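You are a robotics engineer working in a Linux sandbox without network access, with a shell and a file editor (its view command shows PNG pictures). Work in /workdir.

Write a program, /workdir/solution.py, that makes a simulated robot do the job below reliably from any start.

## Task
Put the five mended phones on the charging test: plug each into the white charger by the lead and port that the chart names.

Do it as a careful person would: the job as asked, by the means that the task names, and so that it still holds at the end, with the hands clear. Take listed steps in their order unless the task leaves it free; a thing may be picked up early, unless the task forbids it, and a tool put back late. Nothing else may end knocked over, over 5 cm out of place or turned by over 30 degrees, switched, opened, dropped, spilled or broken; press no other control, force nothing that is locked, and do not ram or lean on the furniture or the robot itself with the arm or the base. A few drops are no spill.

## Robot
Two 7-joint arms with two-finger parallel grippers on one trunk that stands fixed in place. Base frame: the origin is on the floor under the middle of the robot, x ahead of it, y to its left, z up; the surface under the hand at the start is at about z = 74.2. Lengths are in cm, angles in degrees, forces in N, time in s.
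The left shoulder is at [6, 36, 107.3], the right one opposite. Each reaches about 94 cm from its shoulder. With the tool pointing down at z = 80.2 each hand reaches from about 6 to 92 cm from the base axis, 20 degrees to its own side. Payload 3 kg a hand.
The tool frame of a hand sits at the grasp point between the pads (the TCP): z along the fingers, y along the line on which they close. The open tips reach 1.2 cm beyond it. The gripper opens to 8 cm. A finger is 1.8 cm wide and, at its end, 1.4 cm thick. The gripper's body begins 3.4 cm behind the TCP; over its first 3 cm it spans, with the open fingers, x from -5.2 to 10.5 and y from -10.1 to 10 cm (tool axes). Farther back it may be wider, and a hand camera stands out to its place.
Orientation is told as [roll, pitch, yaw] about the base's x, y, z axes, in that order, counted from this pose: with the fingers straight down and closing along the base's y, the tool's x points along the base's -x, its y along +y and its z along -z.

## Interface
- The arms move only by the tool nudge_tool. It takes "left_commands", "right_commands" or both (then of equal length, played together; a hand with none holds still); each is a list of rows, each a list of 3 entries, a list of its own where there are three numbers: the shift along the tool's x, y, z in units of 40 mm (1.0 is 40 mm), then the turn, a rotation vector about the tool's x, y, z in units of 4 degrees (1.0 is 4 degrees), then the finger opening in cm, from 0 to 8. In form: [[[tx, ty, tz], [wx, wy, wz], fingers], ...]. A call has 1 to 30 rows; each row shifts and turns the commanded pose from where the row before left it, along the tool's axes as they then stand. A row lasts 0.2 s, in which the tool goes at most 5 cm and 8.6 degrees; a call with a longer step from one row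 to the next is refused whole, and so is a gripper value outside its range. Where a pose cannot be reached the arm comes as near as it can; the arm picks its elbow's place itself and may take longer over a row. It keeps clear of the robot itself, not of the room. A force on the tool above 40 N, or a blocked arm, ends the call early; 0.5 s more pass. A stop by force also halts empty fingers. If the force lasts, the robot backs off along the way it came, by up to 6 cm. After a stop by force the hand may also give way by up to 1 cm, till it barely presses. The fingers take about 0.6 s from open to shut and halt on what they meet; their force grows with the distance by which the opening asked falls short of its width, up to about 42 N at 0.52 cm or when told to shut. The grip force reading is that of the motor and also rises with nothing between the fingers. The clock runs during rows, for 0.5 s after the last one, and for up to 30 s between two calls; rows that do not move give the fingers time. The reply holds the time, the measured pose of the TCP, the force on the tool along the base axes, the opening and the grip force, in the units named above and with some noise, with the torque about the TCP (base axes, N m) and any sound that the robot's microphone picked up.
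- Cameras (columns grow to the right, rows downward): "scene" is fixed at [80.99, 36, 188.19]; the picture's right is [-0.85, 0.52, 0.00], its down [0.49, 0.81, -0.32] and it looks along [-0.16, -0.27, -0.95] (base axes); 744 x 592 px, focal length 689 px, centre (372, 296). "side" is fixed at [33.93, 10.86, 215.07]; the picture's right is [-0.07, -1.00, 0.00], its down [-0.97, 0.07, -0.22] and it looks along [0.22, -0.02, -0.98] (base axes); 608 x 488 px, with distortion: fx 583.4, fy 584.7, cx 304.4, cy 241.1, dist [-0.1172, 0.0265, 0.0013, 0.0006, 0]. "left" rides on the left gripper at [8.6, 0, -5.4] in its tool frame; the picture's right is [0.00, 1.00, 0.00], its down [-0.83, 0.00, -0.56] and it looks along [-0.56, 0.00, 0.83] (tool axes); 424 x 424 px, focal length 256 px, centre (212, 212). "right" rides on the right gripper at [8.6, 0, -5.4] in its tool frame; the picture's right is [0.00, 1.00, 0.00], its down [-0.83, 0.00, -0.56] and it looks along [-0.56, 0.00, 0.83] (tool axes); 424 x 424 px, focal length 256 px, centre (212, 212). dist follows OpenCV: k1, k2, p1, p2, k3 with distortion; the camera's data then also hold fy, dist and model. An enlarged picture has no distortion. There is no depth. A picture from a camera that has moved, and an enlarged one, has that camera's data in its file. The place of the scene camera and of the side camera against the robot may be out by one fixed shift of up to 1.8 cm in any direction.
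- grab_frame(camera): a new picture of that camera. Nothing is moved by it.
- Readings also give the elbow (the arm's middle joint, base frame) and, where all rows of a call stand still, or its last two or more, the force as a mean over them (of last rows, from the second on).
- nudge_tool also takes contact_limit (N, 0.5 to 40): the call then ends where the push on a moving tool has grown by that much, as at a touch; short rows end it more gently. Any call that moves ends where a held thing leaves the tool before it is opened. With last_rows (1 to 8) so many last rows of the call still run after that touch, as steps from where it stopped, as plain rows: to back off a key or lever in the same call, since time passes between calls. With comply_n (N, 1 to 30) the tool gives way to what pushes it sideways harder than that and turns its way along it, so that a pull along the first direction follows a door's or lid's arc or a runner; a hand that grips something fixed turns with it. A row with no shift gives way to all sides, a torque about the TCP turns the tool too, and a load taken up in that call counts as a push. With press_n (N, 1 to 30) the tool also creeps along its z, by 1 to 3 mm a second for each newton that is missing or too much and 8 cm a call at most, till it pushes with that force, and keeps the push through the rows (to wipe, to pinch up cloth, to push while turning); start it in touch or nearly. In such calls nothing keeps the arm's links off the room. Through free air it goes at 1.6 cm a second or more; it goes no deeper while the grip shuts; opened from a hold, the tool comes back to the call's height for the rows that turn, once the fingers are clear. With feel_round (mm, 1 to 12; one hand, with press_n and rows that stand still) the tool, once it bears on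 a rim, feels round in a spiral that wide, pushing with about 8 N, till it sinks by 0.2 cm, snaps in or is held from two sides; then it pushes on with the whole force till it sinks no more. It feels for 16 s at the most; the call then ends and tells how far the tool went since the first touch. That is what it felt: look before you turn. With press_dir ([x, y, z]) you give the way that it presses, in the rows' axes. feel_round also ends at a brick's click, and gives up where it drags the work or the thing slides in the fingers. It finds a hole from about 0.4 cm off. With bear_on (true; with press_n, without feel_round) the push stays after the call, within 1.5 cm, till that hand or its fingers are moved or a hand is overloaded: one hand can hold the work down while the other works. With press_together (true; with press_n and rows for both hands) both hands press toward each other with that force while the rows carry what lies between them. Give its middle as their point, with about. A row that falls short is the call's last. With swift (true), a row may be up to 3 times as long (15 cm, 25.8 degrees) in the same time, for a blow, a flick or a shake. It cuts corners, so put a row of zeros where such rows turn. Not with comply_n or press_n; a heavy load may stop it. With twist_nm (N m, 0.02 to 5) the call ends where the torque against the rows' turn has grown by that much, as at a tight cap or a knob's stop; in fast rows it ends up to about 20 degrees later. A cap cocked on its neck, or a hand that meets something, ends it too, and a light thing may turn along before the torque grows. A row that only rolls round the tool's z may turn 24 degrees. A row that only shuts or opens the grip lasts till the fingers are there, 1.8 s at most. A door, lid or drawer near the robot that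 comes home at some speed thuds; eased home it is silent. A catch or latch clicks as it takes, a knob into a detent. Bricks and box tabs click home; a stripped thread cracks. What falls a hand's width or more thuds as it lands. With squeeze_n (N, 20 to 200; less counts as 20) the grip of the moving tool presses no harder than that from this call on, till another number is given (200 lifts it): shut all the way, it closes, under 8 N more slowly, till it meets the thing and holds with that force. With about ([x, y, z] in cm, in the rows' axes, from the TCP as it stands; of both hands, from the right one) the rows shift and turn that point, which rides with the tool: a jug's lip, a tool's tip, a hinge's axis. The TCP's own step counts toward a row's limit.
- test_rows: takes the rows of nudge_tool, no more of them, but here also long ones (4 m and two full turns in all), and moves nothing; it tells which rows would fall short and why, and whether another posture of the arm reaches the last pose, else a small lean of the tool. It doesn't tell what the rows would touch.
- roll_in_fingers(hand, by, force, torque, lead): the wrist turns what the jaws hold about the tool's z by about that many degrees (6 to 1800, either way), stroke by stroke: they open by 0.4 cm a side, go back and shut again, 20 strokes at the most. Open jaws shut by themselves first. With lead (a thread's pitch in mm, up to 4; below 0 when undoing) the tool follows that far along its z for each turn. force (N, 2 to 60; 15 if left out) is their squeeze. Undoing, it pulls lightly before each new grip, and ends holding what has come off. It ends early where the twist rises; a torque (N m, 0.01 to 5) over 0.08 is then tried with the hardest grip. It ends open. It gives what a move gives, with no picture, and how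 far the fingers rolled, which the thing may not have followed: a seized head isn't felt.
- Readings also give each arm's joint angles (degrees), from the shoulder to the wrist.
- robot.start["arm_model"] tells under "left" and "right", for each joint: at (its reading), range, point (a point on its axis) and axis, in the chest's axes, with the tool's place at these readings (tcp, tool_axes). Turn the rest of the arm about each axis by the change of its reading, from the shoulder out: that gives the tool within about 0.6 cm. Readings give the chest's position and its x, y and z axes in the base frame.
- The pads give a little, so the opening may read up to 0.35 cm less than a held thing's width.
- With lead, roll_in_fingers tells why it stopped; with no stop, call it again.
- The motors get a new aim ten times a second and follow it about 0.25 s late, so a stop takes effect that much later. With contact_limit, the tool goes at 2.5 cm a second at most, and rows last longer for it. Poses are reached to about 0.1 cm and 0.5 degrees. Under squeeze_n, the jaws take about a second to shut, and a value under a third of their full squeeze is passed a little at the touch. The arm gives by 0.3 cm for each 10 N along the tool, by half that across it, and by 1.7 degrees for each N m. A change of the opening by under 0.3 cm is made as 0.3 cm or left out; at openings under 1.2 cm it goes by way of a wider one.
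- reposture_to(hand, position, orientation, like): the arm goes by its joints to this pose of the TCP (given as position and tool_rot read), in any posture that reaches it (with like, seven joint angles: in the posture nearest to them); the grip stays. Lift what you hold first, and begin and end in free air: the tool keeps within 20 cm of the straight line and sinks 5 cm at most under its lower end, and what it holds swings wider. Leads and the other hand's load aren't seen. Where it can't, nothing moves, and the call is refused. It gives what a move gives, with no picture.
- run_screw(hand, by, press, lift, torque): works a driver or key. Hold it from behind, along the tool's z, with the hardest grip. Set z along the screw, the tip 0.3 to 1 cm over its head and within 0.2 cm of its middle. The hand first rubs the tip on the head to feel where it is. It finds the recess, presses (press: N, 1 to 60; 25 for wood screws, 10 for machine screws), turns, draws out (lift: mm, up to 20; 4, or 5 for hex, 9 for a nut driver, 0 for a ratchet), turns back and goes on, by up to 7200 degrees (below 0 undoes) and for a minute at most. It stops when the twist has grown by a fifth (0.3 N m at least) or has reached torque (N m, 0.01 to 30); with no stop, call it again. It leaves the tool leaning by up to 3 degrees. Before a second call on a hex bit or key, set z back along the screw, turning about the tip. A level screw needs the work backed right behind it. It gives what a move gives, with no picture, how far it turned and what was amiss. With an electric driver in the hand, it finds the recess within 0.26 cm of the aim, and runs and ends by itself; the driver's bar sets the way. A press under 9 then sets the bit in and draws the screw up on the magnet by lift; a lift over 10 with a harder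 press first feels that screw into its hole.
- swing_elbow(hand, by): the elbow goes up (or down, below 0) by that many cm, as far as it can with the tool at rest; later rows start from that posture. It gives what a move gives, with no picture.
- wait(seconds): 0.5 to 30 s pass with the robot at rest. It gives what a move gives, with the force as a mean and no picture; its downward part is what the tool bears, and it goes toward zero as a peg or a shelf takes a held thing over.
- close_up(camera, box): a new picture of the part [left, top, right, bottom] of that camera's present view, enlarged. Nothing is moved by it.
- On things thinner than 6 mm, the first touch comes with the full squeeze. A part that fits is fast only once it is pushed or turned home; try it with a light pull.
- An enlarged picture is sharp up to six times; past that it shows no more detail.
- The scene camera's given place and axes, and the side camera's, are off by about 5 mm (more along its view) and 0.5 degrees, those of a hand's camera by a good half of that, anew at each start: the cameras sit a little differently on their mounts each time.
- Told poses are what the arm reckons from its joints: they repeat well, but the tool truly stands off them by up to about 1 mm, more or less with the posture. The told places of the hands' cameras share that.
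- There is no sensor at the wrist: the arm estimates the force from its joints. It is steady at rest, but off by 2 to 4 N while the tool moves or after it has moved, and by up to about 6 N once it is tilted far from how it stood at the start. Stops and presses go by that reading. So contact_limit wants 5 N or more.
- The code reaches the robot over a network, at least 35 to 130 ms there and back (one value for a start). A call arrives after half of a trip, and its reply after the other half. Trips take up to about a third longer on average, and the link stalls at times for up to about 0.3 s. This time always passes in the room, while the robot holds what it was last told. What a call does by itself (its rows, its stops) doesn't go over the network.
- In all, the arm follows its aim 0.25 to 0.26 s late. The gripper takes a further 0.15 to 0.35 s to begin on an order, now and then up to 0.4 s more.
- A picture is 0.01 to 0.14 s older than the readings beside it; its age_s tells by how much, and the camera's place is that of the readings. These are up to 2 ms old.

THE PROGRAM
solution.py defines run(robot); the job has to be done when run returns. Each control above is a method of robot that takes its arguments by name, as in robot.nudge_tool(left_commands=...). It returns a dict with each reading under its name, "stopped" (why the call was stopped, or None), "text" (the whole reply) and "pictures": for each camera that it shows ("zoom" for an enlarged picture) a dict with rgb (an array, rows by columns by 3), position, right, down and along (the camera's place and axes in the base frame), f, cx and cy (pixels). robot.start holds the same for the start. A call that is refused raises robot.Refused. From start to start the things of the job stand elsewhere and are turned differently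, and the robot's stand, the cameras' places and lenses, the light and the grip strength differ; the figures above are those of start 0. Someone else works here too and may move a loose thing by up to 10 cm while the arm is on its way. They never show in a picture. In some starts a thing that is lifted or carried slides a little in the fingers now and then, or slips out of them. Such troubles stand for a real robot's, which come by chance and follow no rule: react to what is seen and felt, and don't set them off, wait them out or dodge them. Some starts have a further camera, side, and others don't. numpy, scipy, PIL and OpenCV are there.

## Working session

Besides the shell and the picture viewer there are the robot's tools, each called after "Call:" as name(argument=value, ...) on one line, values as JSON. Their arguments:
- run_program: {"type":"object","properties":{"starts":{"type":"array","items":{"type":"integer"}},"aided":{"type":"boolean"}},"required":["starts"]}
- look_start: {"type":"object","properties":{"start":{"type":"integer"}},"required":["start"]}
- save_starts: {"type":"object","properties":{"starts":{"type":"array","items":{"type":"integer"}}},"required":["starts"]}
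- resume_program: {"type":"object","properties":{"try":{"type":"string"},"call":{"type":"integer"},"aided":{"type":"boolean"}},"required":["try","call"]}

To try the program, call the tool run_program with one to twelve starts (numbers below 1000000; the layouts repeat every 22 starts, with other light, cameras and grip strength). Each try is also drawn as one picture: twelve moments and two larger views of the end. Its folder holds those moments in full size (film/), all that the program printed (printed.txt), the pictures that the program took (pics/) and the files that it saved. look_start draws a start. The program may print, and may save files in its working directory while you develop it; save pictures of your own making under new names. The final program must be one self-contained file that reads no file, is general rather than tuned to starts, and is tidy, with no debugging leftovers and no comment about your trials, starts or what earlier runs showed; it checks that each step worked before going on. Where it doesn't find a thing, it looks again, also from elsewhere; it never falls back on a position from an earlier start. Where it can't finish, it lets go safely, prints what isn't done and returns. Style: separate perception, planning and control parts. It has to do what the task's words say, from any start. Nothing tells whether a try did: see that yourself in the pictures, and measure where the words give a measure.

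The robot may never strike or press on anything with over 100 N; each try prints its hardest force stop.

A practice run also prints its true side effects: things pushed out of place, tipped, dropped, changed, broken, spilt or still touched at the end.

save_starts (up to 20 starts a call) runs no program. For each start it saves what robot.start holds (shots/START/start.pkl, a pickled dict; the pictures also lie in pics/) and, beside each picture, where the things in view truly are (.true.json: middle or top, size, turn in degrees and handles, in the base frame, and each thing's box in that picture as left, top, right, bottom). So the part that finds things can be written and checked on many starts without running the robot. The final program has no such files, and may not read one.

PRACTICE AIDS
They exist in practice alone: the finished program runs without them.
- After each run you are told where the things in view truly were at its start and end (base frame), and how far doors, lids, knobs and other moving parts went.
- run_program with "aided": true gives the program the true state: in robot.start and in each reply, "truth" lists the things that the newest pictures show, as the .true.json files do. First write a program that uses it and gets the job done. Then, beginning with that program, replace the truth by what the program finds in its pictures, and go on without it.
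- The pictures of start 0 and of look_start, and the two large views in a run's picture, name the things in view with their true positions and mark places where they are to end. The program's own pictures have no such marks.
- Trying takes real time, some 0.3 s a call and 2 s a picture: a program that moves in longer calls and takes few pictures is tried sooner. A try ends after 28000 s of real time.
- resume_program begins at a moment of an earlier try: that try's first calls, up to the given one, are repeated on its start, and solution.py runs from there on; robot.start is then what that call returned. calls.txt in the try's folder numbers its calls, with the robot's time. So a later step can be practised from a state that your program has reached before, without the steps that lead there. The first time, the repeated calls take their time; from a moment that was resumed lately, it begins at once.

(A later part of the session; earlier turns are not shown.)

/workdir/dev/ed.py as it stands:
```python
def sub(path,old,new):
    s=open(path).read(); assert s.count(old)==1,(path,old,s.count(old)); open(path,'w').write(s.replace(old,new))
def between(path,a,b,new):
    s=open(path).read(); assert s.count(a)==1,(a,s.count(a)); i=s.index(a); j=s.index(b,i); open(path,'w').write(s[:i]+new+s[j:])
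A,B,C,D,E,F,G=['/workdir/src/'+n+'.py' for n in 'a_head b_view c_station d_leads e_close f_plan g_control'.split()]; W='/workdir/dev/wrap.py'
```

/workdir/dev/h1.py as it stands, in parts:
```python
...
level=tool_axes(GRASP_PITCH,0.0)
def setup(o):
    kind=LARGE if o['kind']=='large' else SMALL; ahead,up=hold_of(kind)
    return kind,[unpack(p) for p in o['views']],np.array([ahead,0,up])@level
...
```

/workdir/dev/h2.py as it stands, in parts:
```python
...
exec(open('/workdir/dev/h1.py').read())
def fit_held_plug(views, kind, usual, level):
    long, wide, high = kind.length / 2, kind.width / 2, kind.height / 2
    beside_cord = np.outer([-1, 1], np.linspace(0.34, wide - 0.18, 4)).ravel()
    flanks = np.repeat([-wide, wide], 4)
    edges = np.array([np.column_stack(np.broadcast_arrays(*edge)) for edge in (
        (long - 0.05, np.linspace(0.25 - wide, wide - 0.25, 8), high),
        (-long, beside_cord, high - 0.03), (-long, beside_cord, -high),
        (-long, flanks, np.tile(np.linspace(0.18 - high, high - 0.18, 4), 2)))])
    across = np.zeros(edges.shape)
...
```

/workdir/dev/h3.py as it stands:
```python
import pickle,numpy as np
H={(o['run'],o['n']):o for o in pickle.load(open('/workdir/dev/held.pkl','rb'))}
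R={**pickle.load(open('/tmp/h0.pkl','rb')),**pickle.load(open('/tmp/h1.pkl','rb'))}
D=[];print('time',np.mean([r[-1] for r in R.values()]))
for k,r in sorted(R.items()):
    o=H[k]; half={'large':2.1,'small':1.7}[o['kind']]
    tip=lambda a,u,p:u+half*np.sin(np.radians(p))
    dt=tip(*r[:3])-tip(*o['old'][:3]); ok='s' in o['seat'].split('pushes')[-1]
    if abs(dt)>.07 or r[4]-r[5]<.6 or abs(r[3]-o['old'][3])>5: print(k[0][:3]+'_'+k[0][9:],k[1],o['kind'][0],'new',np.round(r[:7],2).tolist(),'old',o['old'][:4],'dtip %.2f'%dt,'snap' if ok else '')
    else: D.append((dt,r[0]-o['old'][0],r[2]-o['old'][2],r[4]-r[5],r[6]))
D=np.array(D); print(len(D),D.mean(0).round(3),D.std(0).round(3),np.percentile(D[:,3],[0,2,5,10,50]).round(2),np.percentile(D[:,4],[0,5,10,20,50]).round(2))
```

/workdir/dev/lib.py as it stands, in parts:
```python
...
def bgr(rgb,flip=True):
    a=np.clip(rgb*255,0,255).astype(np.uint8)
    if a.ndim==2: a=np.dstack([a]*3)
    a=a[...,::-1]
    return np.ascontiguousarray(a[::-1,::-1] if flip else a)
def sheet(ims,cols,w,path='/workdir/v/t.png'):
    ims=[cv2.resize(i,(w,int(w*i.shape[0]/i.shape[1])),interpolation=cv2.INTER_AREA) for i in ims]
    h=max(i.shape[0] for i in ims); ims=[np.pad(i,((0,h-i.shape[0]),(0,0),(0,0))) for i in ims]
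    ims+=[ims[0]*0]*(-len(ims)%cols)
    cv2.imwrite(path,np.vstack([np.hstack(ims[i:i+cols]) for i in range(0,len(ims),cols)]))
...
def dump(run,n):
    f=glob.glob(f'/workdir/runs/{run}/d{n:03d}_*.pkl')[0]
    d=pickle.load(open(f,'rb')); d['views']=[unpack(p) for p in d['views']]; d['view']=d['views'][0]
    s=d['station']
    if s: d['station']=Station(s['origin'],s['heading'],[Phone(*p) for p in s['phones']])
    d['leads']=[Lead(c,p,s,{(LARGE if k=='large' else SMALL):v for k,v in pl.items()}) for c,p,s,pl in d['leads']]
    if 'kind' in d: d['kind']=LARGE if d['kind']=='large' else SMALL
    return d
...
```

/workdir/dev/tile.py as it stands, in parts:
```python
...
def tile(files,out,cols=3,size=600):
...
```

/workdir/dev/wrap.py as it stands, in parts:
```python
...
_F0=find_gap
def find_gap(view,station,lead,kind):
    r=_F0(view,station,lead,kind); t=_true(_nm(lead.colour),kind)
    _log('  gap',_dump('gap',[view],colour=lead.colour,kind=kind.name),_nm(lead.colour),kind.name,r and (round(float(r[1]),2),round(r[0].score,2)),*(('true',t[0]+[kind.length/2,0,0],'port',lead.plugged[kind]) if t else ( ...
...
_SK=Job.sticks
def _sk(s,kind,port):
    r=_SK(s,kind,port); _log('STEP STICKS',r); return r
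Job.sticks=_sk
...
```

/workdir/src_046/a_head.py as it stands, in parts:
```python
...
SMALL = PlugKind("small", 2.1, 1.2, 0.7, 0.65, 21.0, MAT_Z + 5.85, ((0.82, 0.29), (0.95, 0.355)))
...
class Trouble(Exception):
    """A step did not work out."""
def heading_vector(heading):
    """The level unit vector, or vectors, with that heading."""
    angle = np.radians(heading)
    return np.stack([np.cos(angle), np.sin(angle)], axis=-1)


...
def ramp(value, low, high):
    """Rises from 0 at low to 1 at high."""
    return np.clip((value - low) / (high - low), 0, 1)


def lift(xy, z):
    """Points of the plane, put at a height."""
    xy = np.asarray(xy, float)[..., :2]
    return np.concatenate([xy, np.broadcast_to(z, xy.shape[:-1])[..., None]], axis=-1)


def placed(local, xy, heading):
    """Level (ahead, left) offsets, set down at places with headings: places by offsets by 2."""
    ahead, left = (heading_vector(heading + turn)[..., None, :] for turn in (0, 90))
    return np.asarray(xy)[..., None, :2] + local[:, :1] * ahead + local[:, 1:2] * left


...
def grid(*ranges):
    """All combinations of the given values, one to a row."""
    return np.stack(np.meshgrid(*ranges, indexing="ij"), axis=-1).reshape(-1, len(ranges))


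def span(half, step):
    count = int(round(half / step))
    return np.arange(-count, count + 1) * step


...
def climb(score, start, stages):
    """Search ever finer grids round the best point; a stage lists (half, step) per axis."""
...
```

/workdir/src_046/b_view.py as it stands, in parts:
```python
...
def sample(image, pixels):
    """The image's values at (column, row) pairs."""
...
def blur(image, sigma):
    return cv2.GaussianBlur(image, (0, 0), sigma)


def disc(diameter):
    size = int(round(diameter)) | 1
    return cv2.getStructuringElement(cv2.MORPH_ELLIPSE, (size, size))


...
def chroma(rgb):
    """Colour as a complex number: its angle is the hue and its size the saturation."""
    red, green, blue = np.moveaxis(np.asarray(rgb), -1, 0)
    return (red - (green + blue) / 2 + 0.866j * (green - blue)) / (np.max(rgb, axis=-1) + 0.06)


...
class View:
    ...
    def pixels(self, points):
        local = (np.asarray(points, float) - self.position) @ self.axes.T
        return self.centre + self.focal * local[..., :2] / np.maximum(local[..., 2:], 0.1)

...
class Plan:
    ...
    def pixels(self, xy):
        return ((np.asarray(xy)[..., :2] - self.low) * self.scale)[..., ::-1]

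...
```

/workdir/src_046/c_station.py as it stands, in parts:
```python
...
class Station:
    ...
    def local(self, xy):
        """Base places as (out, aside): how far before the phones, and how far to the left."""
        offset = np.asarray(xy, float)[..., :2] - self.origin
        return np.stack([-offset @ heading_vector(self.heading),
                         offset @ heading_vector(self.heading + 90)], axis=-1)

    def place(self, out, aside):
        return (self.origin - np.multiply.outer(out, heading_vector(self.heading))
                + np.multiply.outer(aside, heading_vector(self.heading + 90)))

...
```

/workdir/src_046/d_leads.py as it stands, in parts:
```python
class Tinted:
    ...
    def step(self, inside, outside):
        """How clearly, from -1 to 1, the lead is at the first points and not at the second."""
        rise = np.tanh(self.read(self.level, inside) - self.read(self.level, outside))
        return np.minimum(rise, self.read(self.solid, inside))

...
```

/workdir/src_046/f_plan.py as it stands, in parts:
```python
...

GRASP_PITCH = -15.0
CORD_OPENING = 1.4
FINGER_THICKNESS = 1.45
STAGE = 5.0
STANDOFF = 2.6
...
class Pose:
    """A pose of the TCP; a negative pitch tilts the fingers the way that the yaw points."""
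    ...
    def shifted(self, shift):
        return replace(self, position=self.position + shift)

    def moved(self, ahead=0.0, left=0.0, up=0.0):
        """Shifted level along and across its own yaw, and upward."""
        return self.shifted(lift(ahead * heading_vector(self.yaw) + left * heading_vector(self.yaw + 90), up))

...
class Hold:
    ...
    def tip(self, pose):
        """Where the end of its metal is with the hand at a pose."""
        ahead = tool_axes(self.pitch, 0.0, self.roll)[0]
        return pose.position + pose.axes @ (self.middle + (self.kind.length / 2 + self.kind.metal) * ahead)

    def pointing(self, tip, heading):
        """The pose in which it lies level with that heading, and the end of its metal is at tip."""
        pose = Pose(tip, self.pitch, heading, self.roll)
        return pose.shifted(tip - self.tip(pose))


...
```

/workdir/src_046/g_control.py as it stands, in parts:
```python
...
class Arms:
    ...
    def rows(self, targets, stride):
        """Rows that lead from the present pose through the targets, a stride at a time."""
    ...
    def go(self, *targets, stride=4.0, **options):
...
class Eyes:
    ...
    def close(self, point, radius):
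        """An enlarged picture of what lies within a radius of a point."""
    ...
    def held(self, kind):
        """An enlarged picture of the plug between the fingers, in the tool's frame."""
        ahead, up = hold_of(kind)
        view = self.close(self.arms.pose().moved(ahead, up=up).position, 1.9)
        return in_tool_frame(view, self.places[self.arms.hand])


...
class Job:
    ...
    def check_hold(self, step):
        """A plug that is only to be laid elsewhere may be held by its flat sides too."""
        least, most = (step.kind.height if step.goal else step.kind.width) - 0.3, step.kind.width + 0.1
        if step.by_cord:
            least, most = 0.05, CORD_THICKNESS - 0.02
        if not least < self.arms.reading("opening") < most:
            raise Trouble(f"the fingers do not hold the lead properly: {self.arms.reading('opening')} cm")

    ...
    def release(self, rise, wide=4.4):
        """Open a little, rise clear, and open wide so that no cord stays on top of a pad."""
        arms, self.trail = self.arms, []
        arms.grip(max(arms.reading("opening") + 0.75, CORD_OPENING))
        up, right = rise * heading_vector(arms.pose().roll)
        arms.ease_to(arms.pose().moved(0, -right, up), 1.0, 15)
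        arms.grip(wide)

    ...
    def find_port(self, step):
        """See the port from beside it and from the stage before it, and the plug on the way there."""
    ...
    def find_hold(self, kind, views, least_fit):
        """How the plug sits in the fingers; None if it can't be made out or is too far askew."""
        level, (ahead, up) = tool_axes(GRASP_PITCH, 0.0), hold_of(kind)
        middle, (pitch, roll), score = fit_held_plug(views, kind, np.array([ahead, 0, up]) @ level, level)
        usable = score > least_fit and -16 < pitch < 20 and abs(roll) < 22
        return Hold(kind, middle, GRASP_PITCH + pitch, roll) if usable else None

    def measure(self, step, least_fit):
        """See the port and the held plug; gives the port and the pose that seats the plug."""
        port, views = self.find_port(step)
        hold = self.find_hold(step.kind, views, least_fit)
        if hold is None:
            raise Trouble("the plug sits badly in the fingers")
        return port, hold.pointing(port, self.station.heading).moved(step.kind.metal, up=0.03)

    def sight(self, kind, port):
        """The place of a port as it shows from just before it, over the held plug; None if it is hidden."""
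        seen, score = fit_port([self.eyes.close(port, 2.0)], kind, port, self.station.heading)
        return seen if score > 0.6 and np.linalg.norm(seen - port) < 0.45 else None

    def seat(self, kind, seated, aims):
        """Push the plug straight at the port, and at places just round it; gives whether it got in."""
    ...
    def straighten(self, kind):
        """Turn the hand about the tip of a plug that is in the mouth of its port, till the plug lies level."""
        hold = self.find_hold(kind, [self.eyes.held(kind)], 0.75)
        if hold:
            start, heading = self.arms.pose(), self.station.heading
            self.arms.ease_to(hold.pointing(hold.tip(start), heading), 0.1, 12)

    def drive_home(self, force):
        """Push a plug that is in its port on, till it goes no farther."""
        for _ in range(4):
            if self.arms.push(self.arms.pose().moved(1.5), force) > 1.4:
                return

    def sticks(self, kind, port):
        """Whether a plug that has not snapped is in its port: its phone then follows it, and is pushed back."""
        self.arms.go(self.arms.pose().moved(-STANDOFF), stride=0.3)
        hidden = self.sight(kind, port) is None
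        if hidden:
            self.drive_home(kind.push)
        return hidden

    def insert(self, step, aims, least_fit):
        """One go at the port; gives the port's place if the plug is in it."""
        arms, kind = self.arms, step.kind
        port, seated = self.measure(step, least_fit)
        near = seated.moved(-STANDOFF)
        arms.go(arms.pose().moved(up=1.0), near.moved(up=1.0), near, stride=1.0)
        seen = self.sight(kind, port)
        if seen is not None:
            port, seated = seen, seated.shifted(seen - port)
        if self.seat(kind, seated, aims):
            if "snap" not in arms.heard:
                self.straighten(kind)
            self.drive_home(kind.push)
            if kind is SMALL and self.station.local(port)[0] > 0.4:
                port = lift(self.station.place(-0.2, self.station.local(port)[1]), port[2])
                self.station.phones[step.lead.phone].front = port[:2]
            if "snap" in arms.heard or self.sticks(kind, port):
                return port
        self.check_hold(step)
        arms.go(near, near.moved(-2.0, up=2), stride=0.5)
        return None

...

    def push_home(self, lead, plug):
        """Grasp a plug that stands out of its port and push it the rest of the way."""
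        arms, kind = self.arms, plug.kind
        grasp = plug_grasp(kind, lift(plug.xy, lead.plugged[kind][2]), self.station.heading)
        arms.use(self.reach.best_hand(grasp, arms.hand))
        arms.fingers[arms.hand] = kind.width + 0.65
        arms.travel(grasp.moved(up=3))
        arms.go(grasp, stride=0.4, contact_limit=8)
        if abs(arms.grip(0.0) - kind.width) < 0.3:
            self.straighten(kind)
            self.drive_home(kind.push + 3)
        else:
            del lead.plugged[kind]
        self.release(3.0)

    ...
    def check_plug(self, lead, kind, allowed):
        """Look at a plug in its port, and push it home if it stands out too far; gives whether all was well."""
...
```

View /workdir/v/t.png

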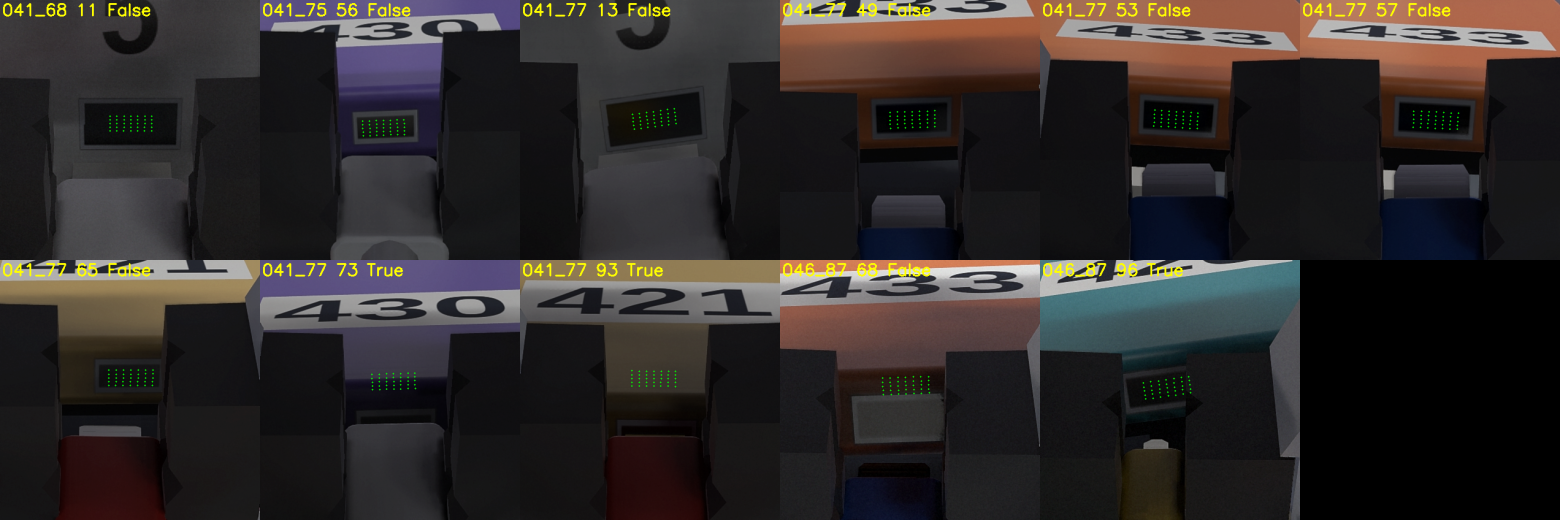

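```bash
cd /workdir && cat > /tmp/e1.py <<'E'
exec(open('/workdir/dev/ed.py').read())
between(E,'def fit_held_plug(','def find_gap(','''def covers_port(view, colour, port, heading):
    """Whether a phone's own colour shows where its port was, as it does when the phone has come nearer."""
    across = placed(grid(np.zeros(1), span(0.3, 0.1)), port, np.float64(heading))
    patch = [lift(across, port[2] + up) for up in span(0.1, 0.05)]
    return np.mean(chroma(sample(view.smooth, view.pixels(patch))) / chroma(colour)).real > 0.2


def held_outline(kind):
    """Points on the edges of a plug that show between the fingers, the way across each, and points of its top."""
    long, wide, high = kind.length / 2, kind.width / 2, kind.height / 2
    beside_cord = np.outer([-1, 1], np.linspace(0.34, wide - 0.18, 4)).ravel()
    flanks = np.repeat([-wide, wide], 4)
    edges = np.array([np.column_stack(np.broadcast_arrays(*edge)) for edge in (
        (long - 0.05, np.linspace(0.25 - wide, wide - 0.25, 8), high),
        (-long, beside_cord, high - 0.03), (-long, beside_cord, -high),
        (-long, flanks, np.tile(np.linspace(0.18 - high, high - 0.18, 4), 2)))])
    across = np.zeros(edges.shape)
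    across[:3, :, 2], across[3, :, 1] = 1, 1
    return edges, across, grid(np.linspace(0.45 - long, long - 0.4, 9), span(0.4, 0.4) * wide, [high])


def fit_held_plug(views, kind, usual, level):
    """The middle of the plug between the fingers, the pitch and roll that would level it, and the fit.

    The views are in the tool's frame, with different things behind the plug, so that only its
    own edges show in all of them; no edge crosses its top. usual is its expected middle, and
    level has its expected axes as rows.
    """
    edges, across, top = held_outline(kind)
    sight = (usual - views[0].position) @ level.T * (1, 0, 1)
    sight /= np.linalg.norm(sight)
    ways = np.array([sight, (-sight[2], 0, sight[0]), (0, 1, 0)])
    images = [np.log(blur(view.rgb, 1.5) + 0.08) for view in views]
    slopes = [cv2.morphologyEx(image, cv2.MORPH_GRADIENT, disc(5)).sum(axis=-1) for image in images]
    lines = [cv2.dilate(ramp(slope, 0.2, 0.45), disc(9)) for slope in slopes]

    def read(maps, points, poses):
        turns = Rotation.from_euler("yx", poses[:, 3:], degrees=True).as_matrix()
        posed = usual + ((poses[:, :3] @ ways)[:, None] + points.reshape(-1, 3) @ turns) @ level
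        return np.array([sample(image, view.pixels(posed)) for view, image in zip(views, maps)])

    def steps(poses, gap):
        change = read(images, edges + gap * across, poses) - read(images, edges - gap * across, poses)
        return np.abs(change).sum(axis=-1).reshape(len(views), len(poses), *edges.shape[:2])

    def sharpness(poses):
        return np.tanh(5 * np.maximum(steps(poses, 0.028).min(axis=0) - 0.05, 0)).mean(axis=2)

    def clutter(poses):
        shown = ramp(poses[:, 3], -14, -5)
        return shown * read(lines, top, poses).mean(axis=2).max(axis=0) + (1 - shown) * 0.15

    def merit(poses):
        unusual = np.sqrt(1 + 4 * np.sum((poses / (0.3, 0.5, 0.3, 9, 25)) ** 2, axis=1))
        outline = np.tanh(1.2 * steps(poses, 0.09).max(axis=0)).mean(axis=2) @ (0.21, 0, 0.27, 0.12)
        return sharpness(poses) @ (0.3, 0.25, 0.3, 0.15) + outline - clutter(poses) - 0.05 * unusual

    stages = [[(1.0, 0.25), (0.72, 0.04), (0, 1), (32, 2), (0, 1)],
              [(0.2, 0.1), (0.04, 0.02), (0.12, 0.03), (2, 1), (4, 2)],
              [(0.1, 0.05), (0.02, 0.01), (0.02, 0.02), (1, 0.5), (2, 2)]]
    fits = []
    for roll in sorted(span(42, 7), key=abs):
        fits.append(climb(merit, [0, 0, 0, 0, roll], stages))
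        if fits[0][1] > 1.2:
            break
    pose = max(fits, key=lambda fit: fit[1])[0][None]
    return usual + pose[0, :2] @ ways[:2] @ level, pose[0, 3:], sharpness(pose)[0, :3].mean() - clutter(pose)[0]


''')
sub(F,'''        """The pose in which it lies level with that heading, and the end of its metal is at tip."""
        pose = Pose(tip, self.pitch, heading, self.roll)
''','''        """The pose that points it along a heading, as level as the hand may, with the end of its metal at tip."""
        pose = Pose(tip, self.pitch, heading, np.clip(self.roll, -MOST_ROLL, MOST_ROLL))
''')
sub(F,'''GRASP_PITCH = -15.0
''','''GRASP_PITCH = -15.0
MOST_ROLL = 22.0
''')
sub(G,"abs(roll) < 22","abs(roll) < MOST_ROLL + 10")
between(G,'    def measure(self','    def sight(','')
between(G,'    def sticks(self','    def push_home(','''    def sticks(self, lead, port):
        """Whether a small plug that has not snapped is in its port: its phone then follows it, and is pushed back."""
        self.arms.go(self.arms.pose().moved(-STANDOFF), stride=0.3)
        colour = self.station.phones[lead.phone].colour
        follows = covers_port(self.eyes.close(port, 2.0), colour, port, self.station.heading)
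        if follows:
            self.drive_home(SMALL.push)
        return follows

    def insert(self, step, aims):
        """One go at the port; gives the port's place if the plug is in it."""
        arms, kind = self.arms, step.kind
        port, views = self.find_port(step)
        hold = self.find_hold(kind, views, 0.5)
        if hold is None:
            return None
        seated = hold.pointing(port, self.station.heading).moved(kind.metal, up=0.03)
        near = seated.moved(-STANDOFF)
        arms.go(arms.pose().moved(up=1.0), near.moved(up=1.0), near, stride=1.0)
        seen = self.sight(kind, port)
        if seen is not None:
            port, seated = seen, seated.shifted(seen - port)
        if self.seat(kind, seated, aims):
            if "snap" not in arms.heard:
                self.check_hold(step)
                self.straighten(kind)
            self.drive_home(kind.push)
            if kind is SMALL and self.station.local(port)[0] > 0.4:
                port = lift(self.station.place(-0.2, self.station.local(port)[1]), port[2])
                self.station.phones[step.lead.phone].front = port[:2]
            if "snap" in arms.heard or kind is SMALL and self.sticks(step.lead, port):
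                return port
        self.check_hold(step)
        arms.go(arms.pose().moved(-min((arms.pose().position - near.position)[:2] @ heading_vector(near.yaw), 1.5)),
                near, near.moved(-2.0, up=2), stride=0.5)
        return None

    def plug_in(self, step):
        for aims in self.AIMS:
            port = self.insert(step, aims)
            if port is not None:
                step.lead.plugged[step.kind] = port
                self.release(3.0)
                if "snap" not in self.arms.heard:
                    self.check_plug(step.lead, step.kind, -np.inf)
                return
        raise Trouble("the plug does not go in")

''')
sub(G,'''        arms.go(arms.pose().moved(-min((arms.pose().position - near.position)[:2] @ heading_vector(near.yaw), 1.5)),
                near, near.moved(-2.0, up=2), stride=0.5)
''','''        arms.go(near, near.moved(-2.0, up=2), stride=0.5)
''')
sub(G,"self.find_hold(kind, [self.eyes.held(kind)], 0.75)","self.find_hold(kind, [self.eyes.held(kind)], 0.75)")
sub(W,'''def _sk(s,kind,port):
    r=_SK(s,kind,port)''','''def _sk(s,lead,port):
    r=_SK(s,lead,port)''')
E
python /tmp/e1.py && cat > dev/h4.py <<'E'
__name__='x'
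exec(open('/workdir/dev/h1.py').read())
res={}
for k,o in list(H.items())[int(sys.argv[1])::2]:
    kind,views,usual=setup(o); t=time.time(); m,(p,r),s=fit_held_plug(views,kind,usual,level)
    res[k]=(*((m-usual)@level.T)[::2],p,r,s,0,0,time.time()-t)
pickle.dump(res,open(f'/tmp/h{sys.argv[1]}.pkl','wb'))
E
export OMP_NUM_THREADS=1; (python dev/h4.py 0 & python dev/h4.py 1; wait); python dev/h3.py
```

```text
time 1.0484024573063504
036_57 10 s new [-0.12, 0.23, -0.5, 46.0, 0.76, 0.0, 0.0] old [0.35, 0.73, -11.5, 0.0] dtip -0.17 
037_67 26 l new [-0.01, -0.02, -2.0, 0.0, 0.91, 0.0, 0.0] old [0.0, 0.0, -0.5, 0.0] dtip -0.07 snap
037_69 30 l new [0.11, 0.15, -17.0, 0.0, 0.81, 0.0, 0.0] old [0.07, 0.5, -2.0, 0.0] dtip -0.89 
037_69 47 l new [0.22, 0.18, -17.0, 2.0, 0.8, 0.0, 0.0] old [0.08, 0.22, -16.0, 0.0] dtip -0.08 snap
037_73 14 l new [0.1, -0.03, -2.0, -2.0, 0.92, 0.0, 0.0] old [0.01, 0.02, -1.0, 0.0] dtip -0.09 snap
037_77 45 s new [-0.54, 0.0, 20.5, 2.0, 0.98, 0.0, 0.0] old [0.02, 0.04, 5.0, -5.0] dtip 0.41 
037_81 28 l new [-0.02, 0.23, -4.5, -28.0, 0.89, 0.0, 0.0] old [-0.15, 0.29, -4.0, -26.0] dtip -0.08 snap
041_70 40 s new [0.03, -0.22, 0.0, 2.0, 0.97, 0.0, 0.0] old [-0.09, -0.1, 4.5, 0.0] dtip -0.26 snap
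041_73 46 s new [0.16, 0.12, -4.0, 2.0, 0.99, 0.0, 0.0] old [0.02, 0.19, -4.0, 0.0] dtip -0.07 snap
041_74 11 l new [0.01, -0.1, -2.0, 0.0, 0.98, 0.0, 0.0] old [-0.03, -0.06, -1.0, 0.0] dtip -0.08 snap
041_75 9 l new [0.19, -0.06, -1.5, 0.0, 0.71, 0.0, 0.0] old [0.06, 0.03, 0.0, 0.0] dtip -0.15 snap
041_75 19 l new [0.11, -0.13, -1.5, 0.0, 0.93, 0.0, 0.0] old [0.07, -0.09, -0.5, 0.0] dtip -0.07 snap
041_77 51 s new [0.18, 0.7, -24.0, -4.0, 0.83, 0.0, 0.0] old [0.1, 0.38, -4.5, -3.0] dtip -0.23 
041_77 55 s new [0.33, 0.68, -24.0, 0.0, 0.82, 0.0, 0.0] old [0.11, 0.41, -4.5, -3.0] dtip -0.29 
041_77 67 s new [-0.68, -0.2, 20.0, 0.0, 0.96, 0.0, 0.0] old [-0.11, -0.13, 0.0, 0.0] dtip 0.51 snap
041_77 78 s new [0.2, 0.22, -2.0, -35.0, 0.69, 0.0, 0.0] old [0.2, 0.35, -1.5, -10.0] dtip -0.14 
041_78 16 l new [-0.01, -0.03, -1.0, 1.0, 0.8, 0.0, 0.0] old [-0.03, 0.05, 1.5, 0.0] dtip -0.17 snap
041_82 11 l new [-0.03, 0.06, -7.5, -1.0, 0.52, 0.0, 0.0] old [-0.03, 0.06, -7.5, -2.0] dtip -0.00 snap
046_76 30 l new [0.22, 0.28, 0.0, -36.0, 0.79, 0.0, 0.0] old [0.19, 0.58, 0.0, 0.0] dtip -0.30 
046_76 33 l new [0.18, 0.3, -1.5, -38.0, 0.76, 0.0, 0.0] old [0.3, 0.59, -1.0, 2.0] dtip -0.31 snap
046_83 11 l new [0.01, -0.11, -2.0, -2.0, 0.94, 0.0, 0.0] old [-0.03, -0.07, -1.0, 0.0] dtip -0.08 snap
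046_87 51 s new [0.09, 0.61, -26.0, -40.0, 0.81, 0.0, 0.0] old [0.19, 0.6, 3.0, 7.0] dtip -0.82 
046_87 65 s new [0.31, 0.65, -26.0, 2.0, 0.74, 0.0, 0.0] old [0.43, 0.66, -8.5, -2.0] dtip -0.50 
046_87 93 s new [0.13, 0.05, 0.0, 26.0, 0.89, 0.0, 0.0] old [0.29, 0.59, -0.5, 3.0] dtip -0.53 
046_87 95 s new [-0.29, -0.72, -15.0, -22.0, 0.62, 0.0, 0.0] old [-0.05, 0.28, 4.5, 7.0] dtip -1.58 
320 [-0.011  0.013 -0.039  0.933  0.   ] [0.022 0.042 0.525 0.062 0.   ] [0.68 0.74 0.79 0.85 0.95] [0. 0. 0. 0. 0.]
```

```bash
cd /workdir && export OMP_NUM_THREADS=1; python dev/h1.py 041_70:40 041_77:67 037_77:45 041_75:9 041_78:16 041_82:11 046_87:65 046_87:95 037_69:30; for a in 041_start70:d040 041_start77:d067 041_start75:d009 041_start78:d016 037_start69:d030; do grep -A3 "held ${a#*:}" runs/${a%:*}/log.txt | grep -E "held|seat" | cut -c1-150; done
```

```text
[317 668s]   held d040 [-0.09, -0.1] up 4.5 roll 0.0 score 0.97 true [0.09, -0.2] up 0
[324 685s]   seat True off [0.31, -0.0, -0.18] pushes 1.45 0.89s~
[539 1152s]   held d067 [-0.11, -0.13] up 0.0 roll 0.0 score 0.72 true [-1.08, 0.0] up 17
[104 193s]   held d009 [0.06, 0.03] up 0.0 roll 0.0 score 0.8 true [0.26, -0.03] up 0
[108 205s]   seat True off [-0.01, 0.12, 0.11] pushes 1.22s
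[179 398s]   held d016 [-0.03, 0.05] up 1.5 roll 0.0 score 0.87 true [-0.04, 0.0] up 0
[186 418s]   seat True off [0.01, 0.05, 0.18] pushes 2.08 1.19s
[408 939s]   held d030 [0.07, 0.5] up -2.0 roll 0.0 score 0.89 true [0.08, 0.08] up -11
[423 970s]   seat False off [-1.34, 0.14, -0.08] pushes 2.02 2.01 2.01 2.01
[431 982s]   held d032 [0.11, 0.16] up -16.5 roll 0.0 score 0.97 true [0.08, 0.15] up -11
```

View /workdir/v/t.png

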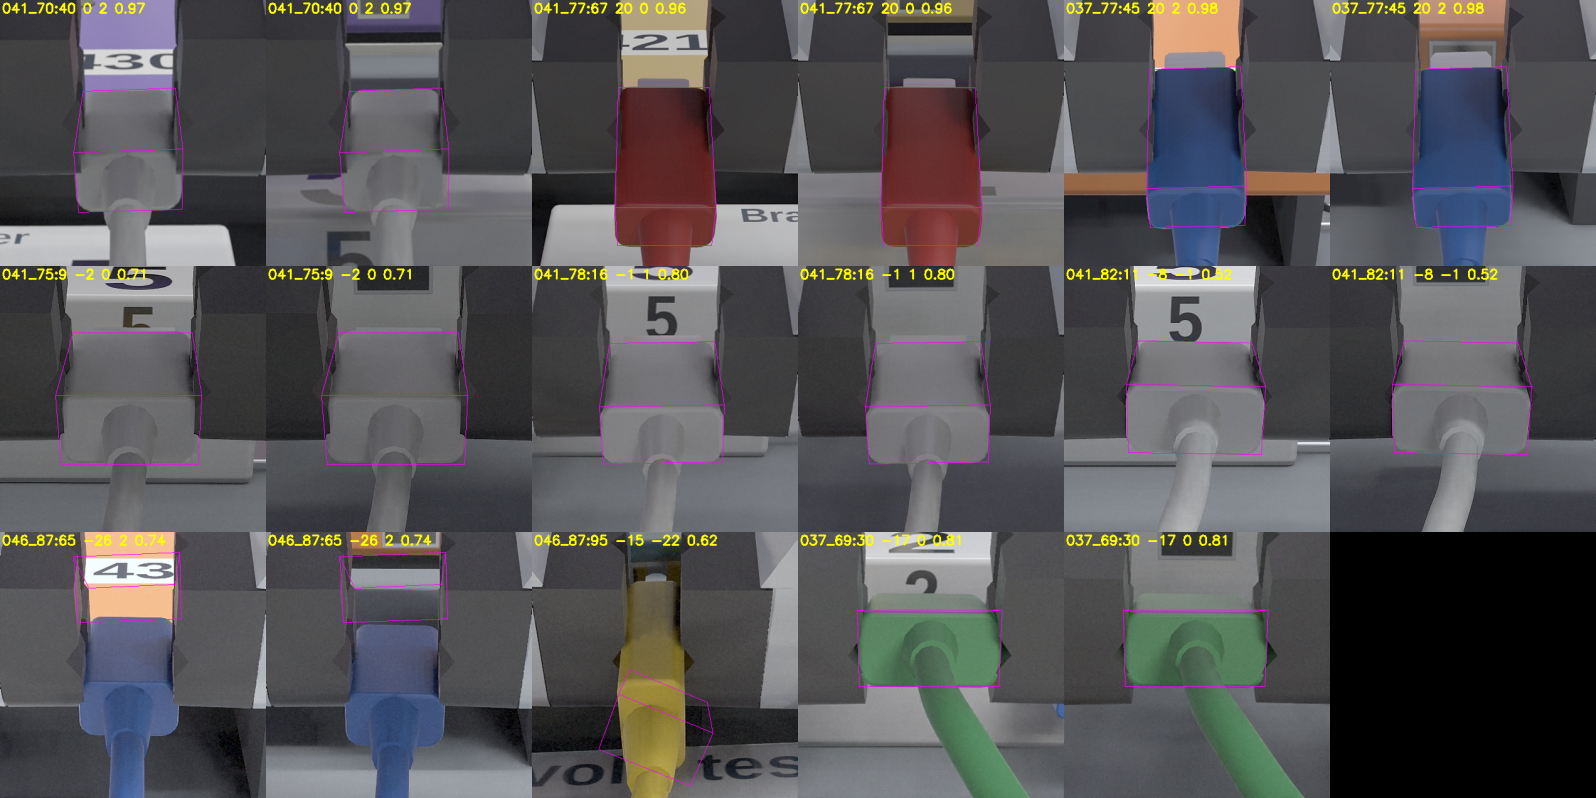

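```bash
cd /workdir && export OMP_NUM_THREADS=1; python - <<'E'
exec(open('/workdir/dev/lib.py').read())
ims=[]
for n in (22,23,24,26):
    d=dump('046_start87',n); v=d['view']; im=bgr(v.rgb**.7); h=im.shape[0]
    if n in(24,26): im=im[:int(h*.55),int(h*.22):int(h*.77)]
    ims.append(im); print(n,d['hand'],d['state'][d['hand']+'_opening'],[(k[:20],t['centre'],t['yaw'],t['tilt']) for k,t in d['truth'].items() if 'yellow' in k])
sheet(ims,4,400)
E
sed -n '/^\[245/,/^\[277/p' runs/046_start87/log.txt | cut -c1-220; sed -n '255,268p' runs/046_start87/calls.txt | cut -c1-150
```

```text
[245 413s] SCENE d022 gS(13,18,42|0.99) rS(28,11,102|0.98) yL(-) !true [15.7 -4.9] z74.6 t90 yS(16,-6,130|0.62) !ERR 4.6 44 wS(34,-12,-129|0.86) bL(6,-20,87|0.89) bS(1,-20,91|0.83) cpu6.7
[245 413s] STEP yellow large right cost 50.71 cord 2.0 at [15.54, -11.95] pitch/turn/head -15.0 0.0 89 goal ([20.0, -16.5], 0) way [([28.0, -28.0], 137), ([37.0, -18.0], 72)]
[248 426s]   aim d023
[252 434s]   grip 0.18 29.8
[277 498s] SCENE d024 gS(13,18,42|0.99) rS(27,11,101|0.99) yL(-) !true [14.9  0.7] z105.5 t20 yS(23,1,160|0.83) !ERR 2.6 85 wS(33,-12,-129|0.84) bL(5,-20,87|0.93) bS(1,-20,87|0.91) cpu7.0
255 450.9 s nudge_tool
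256 459.5 s nudge_tool
257 461.8 s nudge_tool
258 471.7 s nudge_tool
259 481.6 s nudge_tool
260 484.3 s nudge_tool
261 486.1 s nudge_tool
262 487.8 s nudge_tool
263 488.9 s nudge_tool
264 491.1 s nudge_tool
265 492.9 s nudge_tool
266 495.4 s reposture_to
267 497.9 s nudge_tool
268 498.0 s grab_frameTraceback (most recent call last):
  File "<stdin>", line 6, in <module>
KeyError: 'yaw'
```

View /workdir/v/t.png

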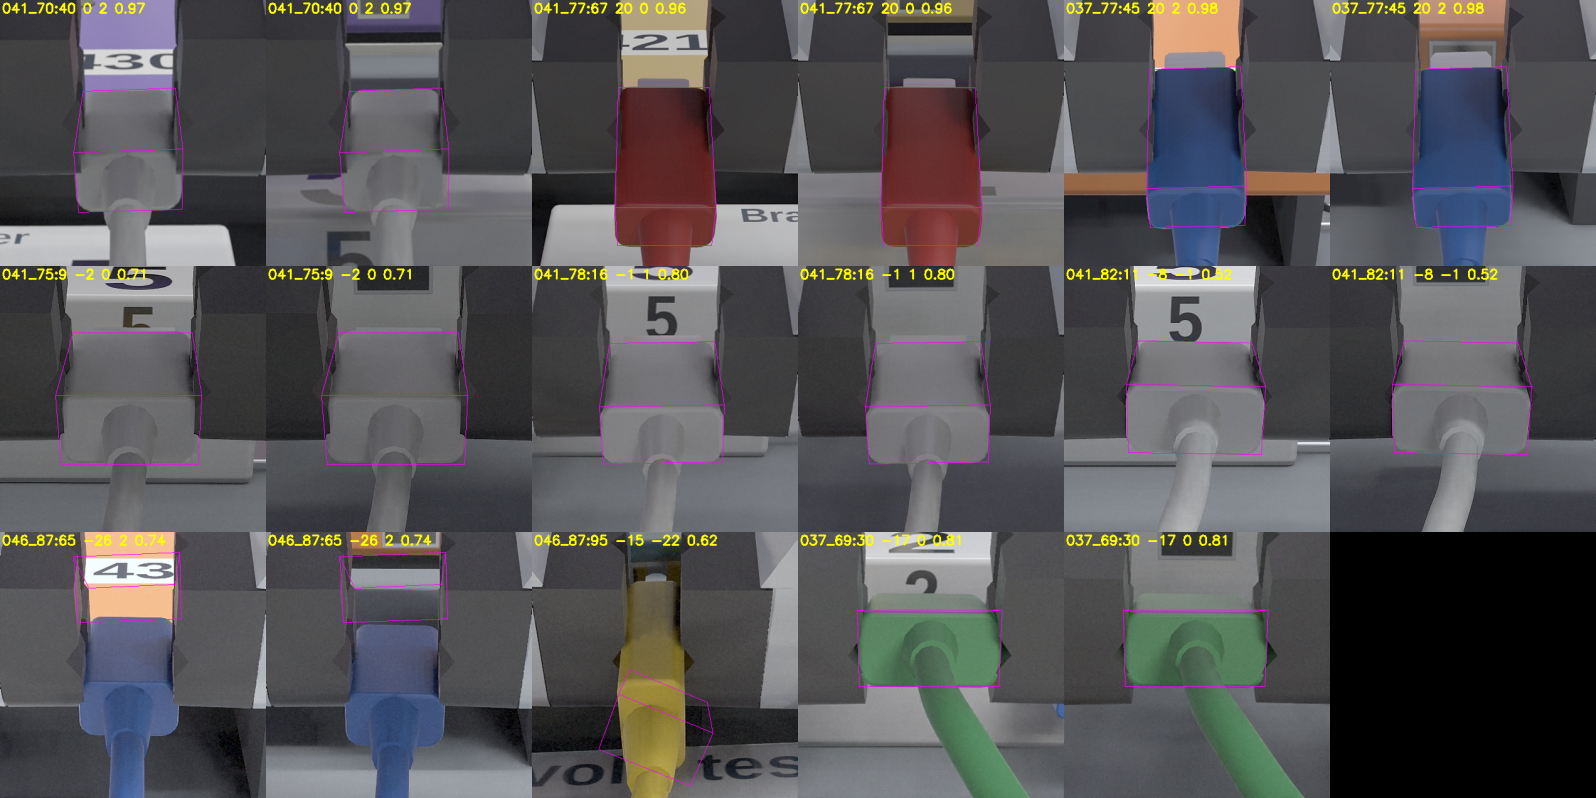

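```bash
cd /workdir && cp solution.py /tmp/sol046.py && cat > solution.py <<'E'
import numpy as np, cv2
def run(robot):
    ims=[]
    def shot(tag):
        r=robot.grab_frame(camera='right'); p=r['pictures']['right']
        a=robot.close_up(camera='right',box=[62,110,362,410])['pictures']['zoom']['rgb'][::-1,::-1]
        s=robot.grab_frame(camera='scene')['pictures']['scene']
        d=np.array(r['right_position'])-s['position']; z=d@s['along']; x=int(s['cx']+s['f']*d@s['right']/z); y=int(s['cy']+s['f']*d@s['down']/z)
        b=robot.close_up(camera='scene',box=[x-70,y-70,x+70,y+70])['pictures']['zoom']['rgb']
        im=np.vstack([cv2.resize(np.ascontiguousarray(i),(320,320)) for i in (a,b)])[...,::-1].copy(); cv2.putText(im,tag,(4,20),0,.6,(0,255,255),2); ims.append(im)
        print(tag,r['right_position'],r['right_opening'],[(t['name'][:24],t['centre'],t.get('tilt')) for t in r.get('truth',[]) if 'yellow' in t['name'] and 'large' in t['name']])
    up=np.array([np.sin(np.radians(15)),0,-np.cos(np.radians(15))])*[-1,1,1]
    def rise(h,o,n=3): robot.nudge_tool(right_commands=[[(up*h/4/n).tolist(),[0,0,0],o]]*n+[[[0,0,0],[0,0,0],o]])
    def grip(o): robot.nudge_tool(right_commands=[[[0,0,0],[0,0,0],o]]*4)
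    shot('down'); grip(1.4); shot('1.4'); rise(.9,1.4,1); grip(7.5); shot('wide'); rise(4,7.5); shot('up4'); rise(10,7.5); shot('up14')
    cv2.imwrite('seq.png',np.hstack(ims))
E
```

```text
(no output)
```

Call:
resume_program(try="046_start87", call=261, aided=true)

```text
start 87: the program crashed; ended at 486 s after 3 calls; force stops 0; side effects: ct yellow lead is still touched; picture: runs/047_start87/film.png
truly, at the start (base frame, cm): green lead middle [66.3, 23.9, 74.4]; large green plug middle [62.9, 14.0, 74.6], turned 173.0 degrees; oval green plug middle [67.3, 13.5, 74.5], turned 173.0 degrees; red lead middle [55.9, 12.3, 74.4]; large red plug middle [54.1, 2.0, 74.6], turned -178.0 degrees; small red plug middle [58.5, 2.3, 74.5], turned -178.0 degrees; yellow lead middle [62.6, -15.8, 74.4]; large yellow plug middle [60.3, -5.7, 74.6], turned 2.0 degrees; oval yellow plug middle [64.4, -5.4, 74.5], turned -4.0 degrees; white lead middle [54.2, -13.8, 74.3]; large white plug middle [49.3, -4.6, 74.4], turned 16.0 degrees; small white plug middle [53.4, -3.5, 74.4], turned 17.0 degrees; blue lead middle [72.4, -30.6, 74.4]; large blue plug middle [70.5, -20.3, 74.6], turned -2.0 degrees; oval blue plug middle [74.9, -20.5, 74.5], turned -2.0 degrees; mended phone middle [82.5, 14.2, 80.0], turned -90.0 degrees
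truly, at the end (base frame, cm): green lead middle [57.7, 6.7, 74.7]; large green plug middle [69.7, 2.6, 76.4], turned -90.0 degrees; oval green plug middle [63.2, 17.6, 74.5], turned -48.0 degrees; red lead middle [54.9, -2.4, 74.5]; large red plug middle [69.7, -4.6, 76.4], turned -90.0 degrees; small red plug middle [48.4, 10.8, 74.3], turned 11.0 degrees; yellow lead middle [51.2, -17.9, 74.9]; large yellow plug middle [62.7, -14.8, 75.2], turned 103.0 degrees; oval yellow plug middle [53.7, -29.1, 74.5], turned -152.0 degrees; white lead middle [54.6, -5.2, 74.8]; large white plug middle [69.7, -8.2, 76.4], turned -90.0 degrees; small white plug middle [42.2, -13.2, 74.3], turned 141.0 degrees; blue lead middle [72.4, -30.6, 74.4]; large blue plug middle [70.5, -20.3, 74.6], turned -2.0 degrees; oval blue plug middle [74.9, -20.5, 74.5], turned -2.0 degrees; mended phone middle [82.5, -16.2, 80.0], turned -90.0 degrees
Traceback (most recent call last):
  File "solution.py", line 15, in run
    shot('down'); grip(1.4); shot('1.4'); rise(.9,1.4,1); grip(7.5); shot('wide'); rise(4,7.5); shot('up4'); rise(10,7.5); shot('up14')
    ~~~~^^^^^^^^
  File "solution.py", line 8, in shot
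    d=np.array(r['right_position'])-s['position']; z=d@s['along']; x=int(s['cx']+s['f']*d@s['right']/z); y=int(s['cy']+s['f']*d@s['down']/z)
               ~^^^^^^^^^^^^^^^^^^
KeyError: 'right_position'
```

```bash
cd /workdir && sed -i "s/r=robot.grab_frame(camera='right'); p=r\['pictures'\]\['right'\]/r=robot.wait(seconds=.5); t=robot.grab_frame(camera='right'); r['truth']=t.get('truth',[])/" solution.py
```

```text
(no output)
```

Call:
resume_program(try="046_start87", call=261, aided=true)

```text
start 87: the program ran to its end; ended at 500 s after 30 calls; force stops 0; side effects: ct yellow lead is still touched; picture: runs/048_start87/film.png
truly, at the start (base frame, cm): green lead middle [66.3, 23.9, 74.4]; large green plug middle [62.9, 14.0, 74.6], turned 173.0 degrees; oval green plug middle [67.3, 13.5, 74.5], turned 173.0 degrees; red lead middle [55.9, 12.3, 74.4]; large red plug middle [54.1, 2.0, 74.6], turned -178.0 degrees; small red plug middle [58.5, 2.3, 74.5], turned -178.0 degrees; yellow lead middle [62.6, -15.8, 74.4]; large yellow plug middle [60.3, -5.7, 74.6], turned 2.0 degrees; oval yellow plug middle [64.4, -5.4, 74.5], turned -4.0 degrees; white lead middle [54.2, -13.8, 74.3]; large white plug middle [49.3, -4.6, 74.4], turned 16.0 degrees; small white plug middle [53.4, -3.5, 74.4], turned 17.0 degrees; blue lead middle [72.4, -30.6, 74.4]; large blue plug middle [70.5, -20.3, 74.6], turned -2.0 degrees; oval blue plug middle [74.9, -20.5, 74.5], turned -2.0 degrees; mended phone middle [82.5, 14.2, 80.0], turned -90.0 degrees
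truly, at the end (base frame, cm): green lead middle [57.7, 6.7, 74.7]; large green plug middle [69.7, 2.6, 76.4], turned -90.0 degrees; oval green plug middle [63.2, 17.6, 74.5], turned -48.0 degrees; red lead middle [54.9, -2.4, 74.5]; large red plug middle [69.7, -4.6, 76.4], turned -90.0 degrees; small red plug middle [48.4, 10.8, 74.3], turned 11.0 degrees; yellow lead middle [52.3, -16.8, 84.8]; large yellow plug middle [59.6, -12.2, 85.5], turned -122.0 degrees; oval yellow plug middle [53.9, -28.3, 74.9], turned 172.0 degrees; white lead middle [54.6, -5.2, 74.8]; large white plug middle [69.7, -8.2, 76.4], turned -90.0 degrees; small white plug middle [42.2, -13.2, 74.3], turned 141.0 degrees; blue lead middle [72.4, -30.6, 74.4]; large blue plug middle [70.5, -20.3, 74.6], turned -2.0 degrees; oval blue plug middle [74.9, -20.5, 74.5], turned -2.0 degrees; mended phone middle [82.5, -16.2, 80.0], turned -90.0 degrees
down [55.98, -17.35, 75.62] 0.18 [('large yellow plug', [62.7, -14.8, 75.2], 99)]
1.4 [55.98, -17.35, 75.62] 1.36 [('large yellow plug', [62.7, -14.6, 75.2], 74)]
wide [55.99, -17.34, 76.56] 7.48 [('large yellow plug', [62.7, -13.6, 75.2], 68)]
up4 [55.97, -17.36, 80.49] 7.48 [('large yellow plug', [60.4, -13.7, 75.9], 27)]
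up14 [55.94, -17.36, 90.53] 7.48 [('large yellow plug', [59.6, -12.2, 85.5], 19)]
```

View /workdir/runs/048_start87/seq.png

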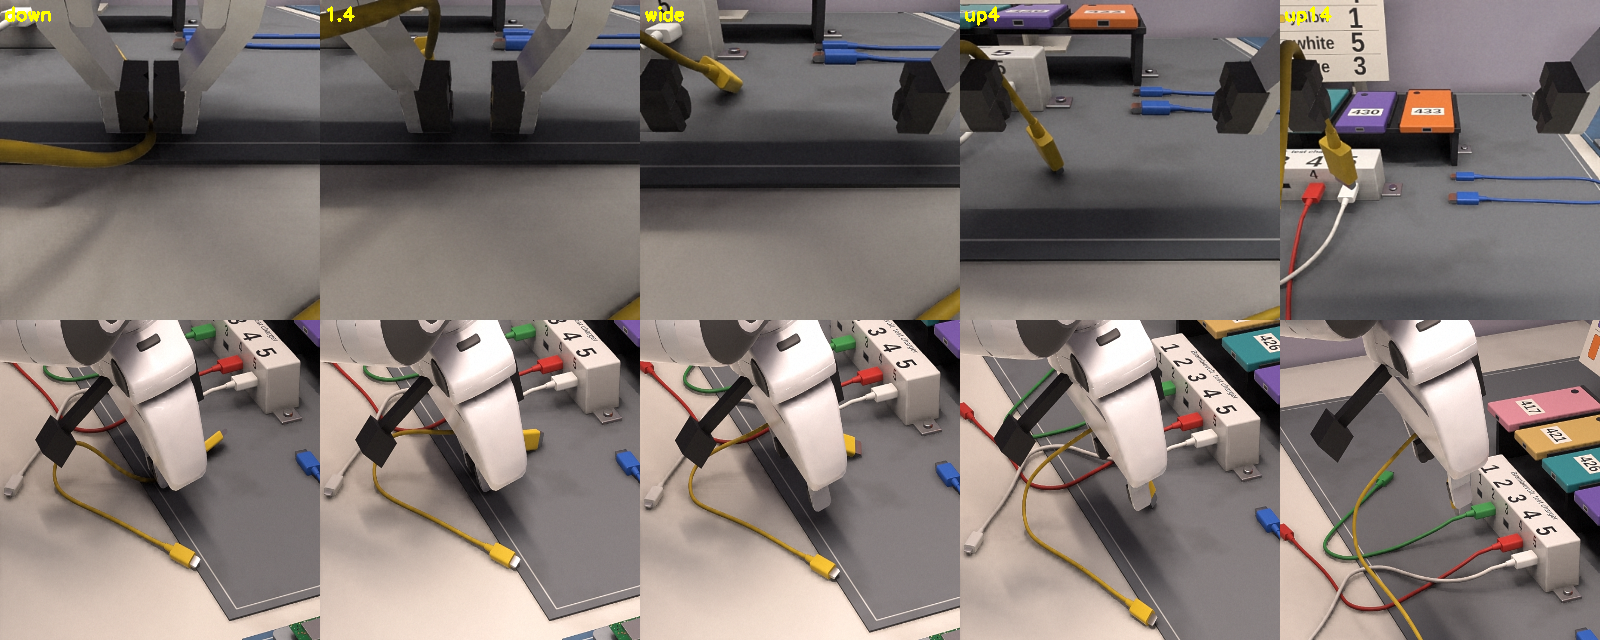

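```bash
cd /workdir && sed -i "s/shot('down'); grip(1.4); shot('1.4'); rise(.9,1.4,1); grip(7.5)/shot('down'); rise(3,0,3); shot('held up'); grip(7.5)/" solution.py
```

```text
(no output)
```

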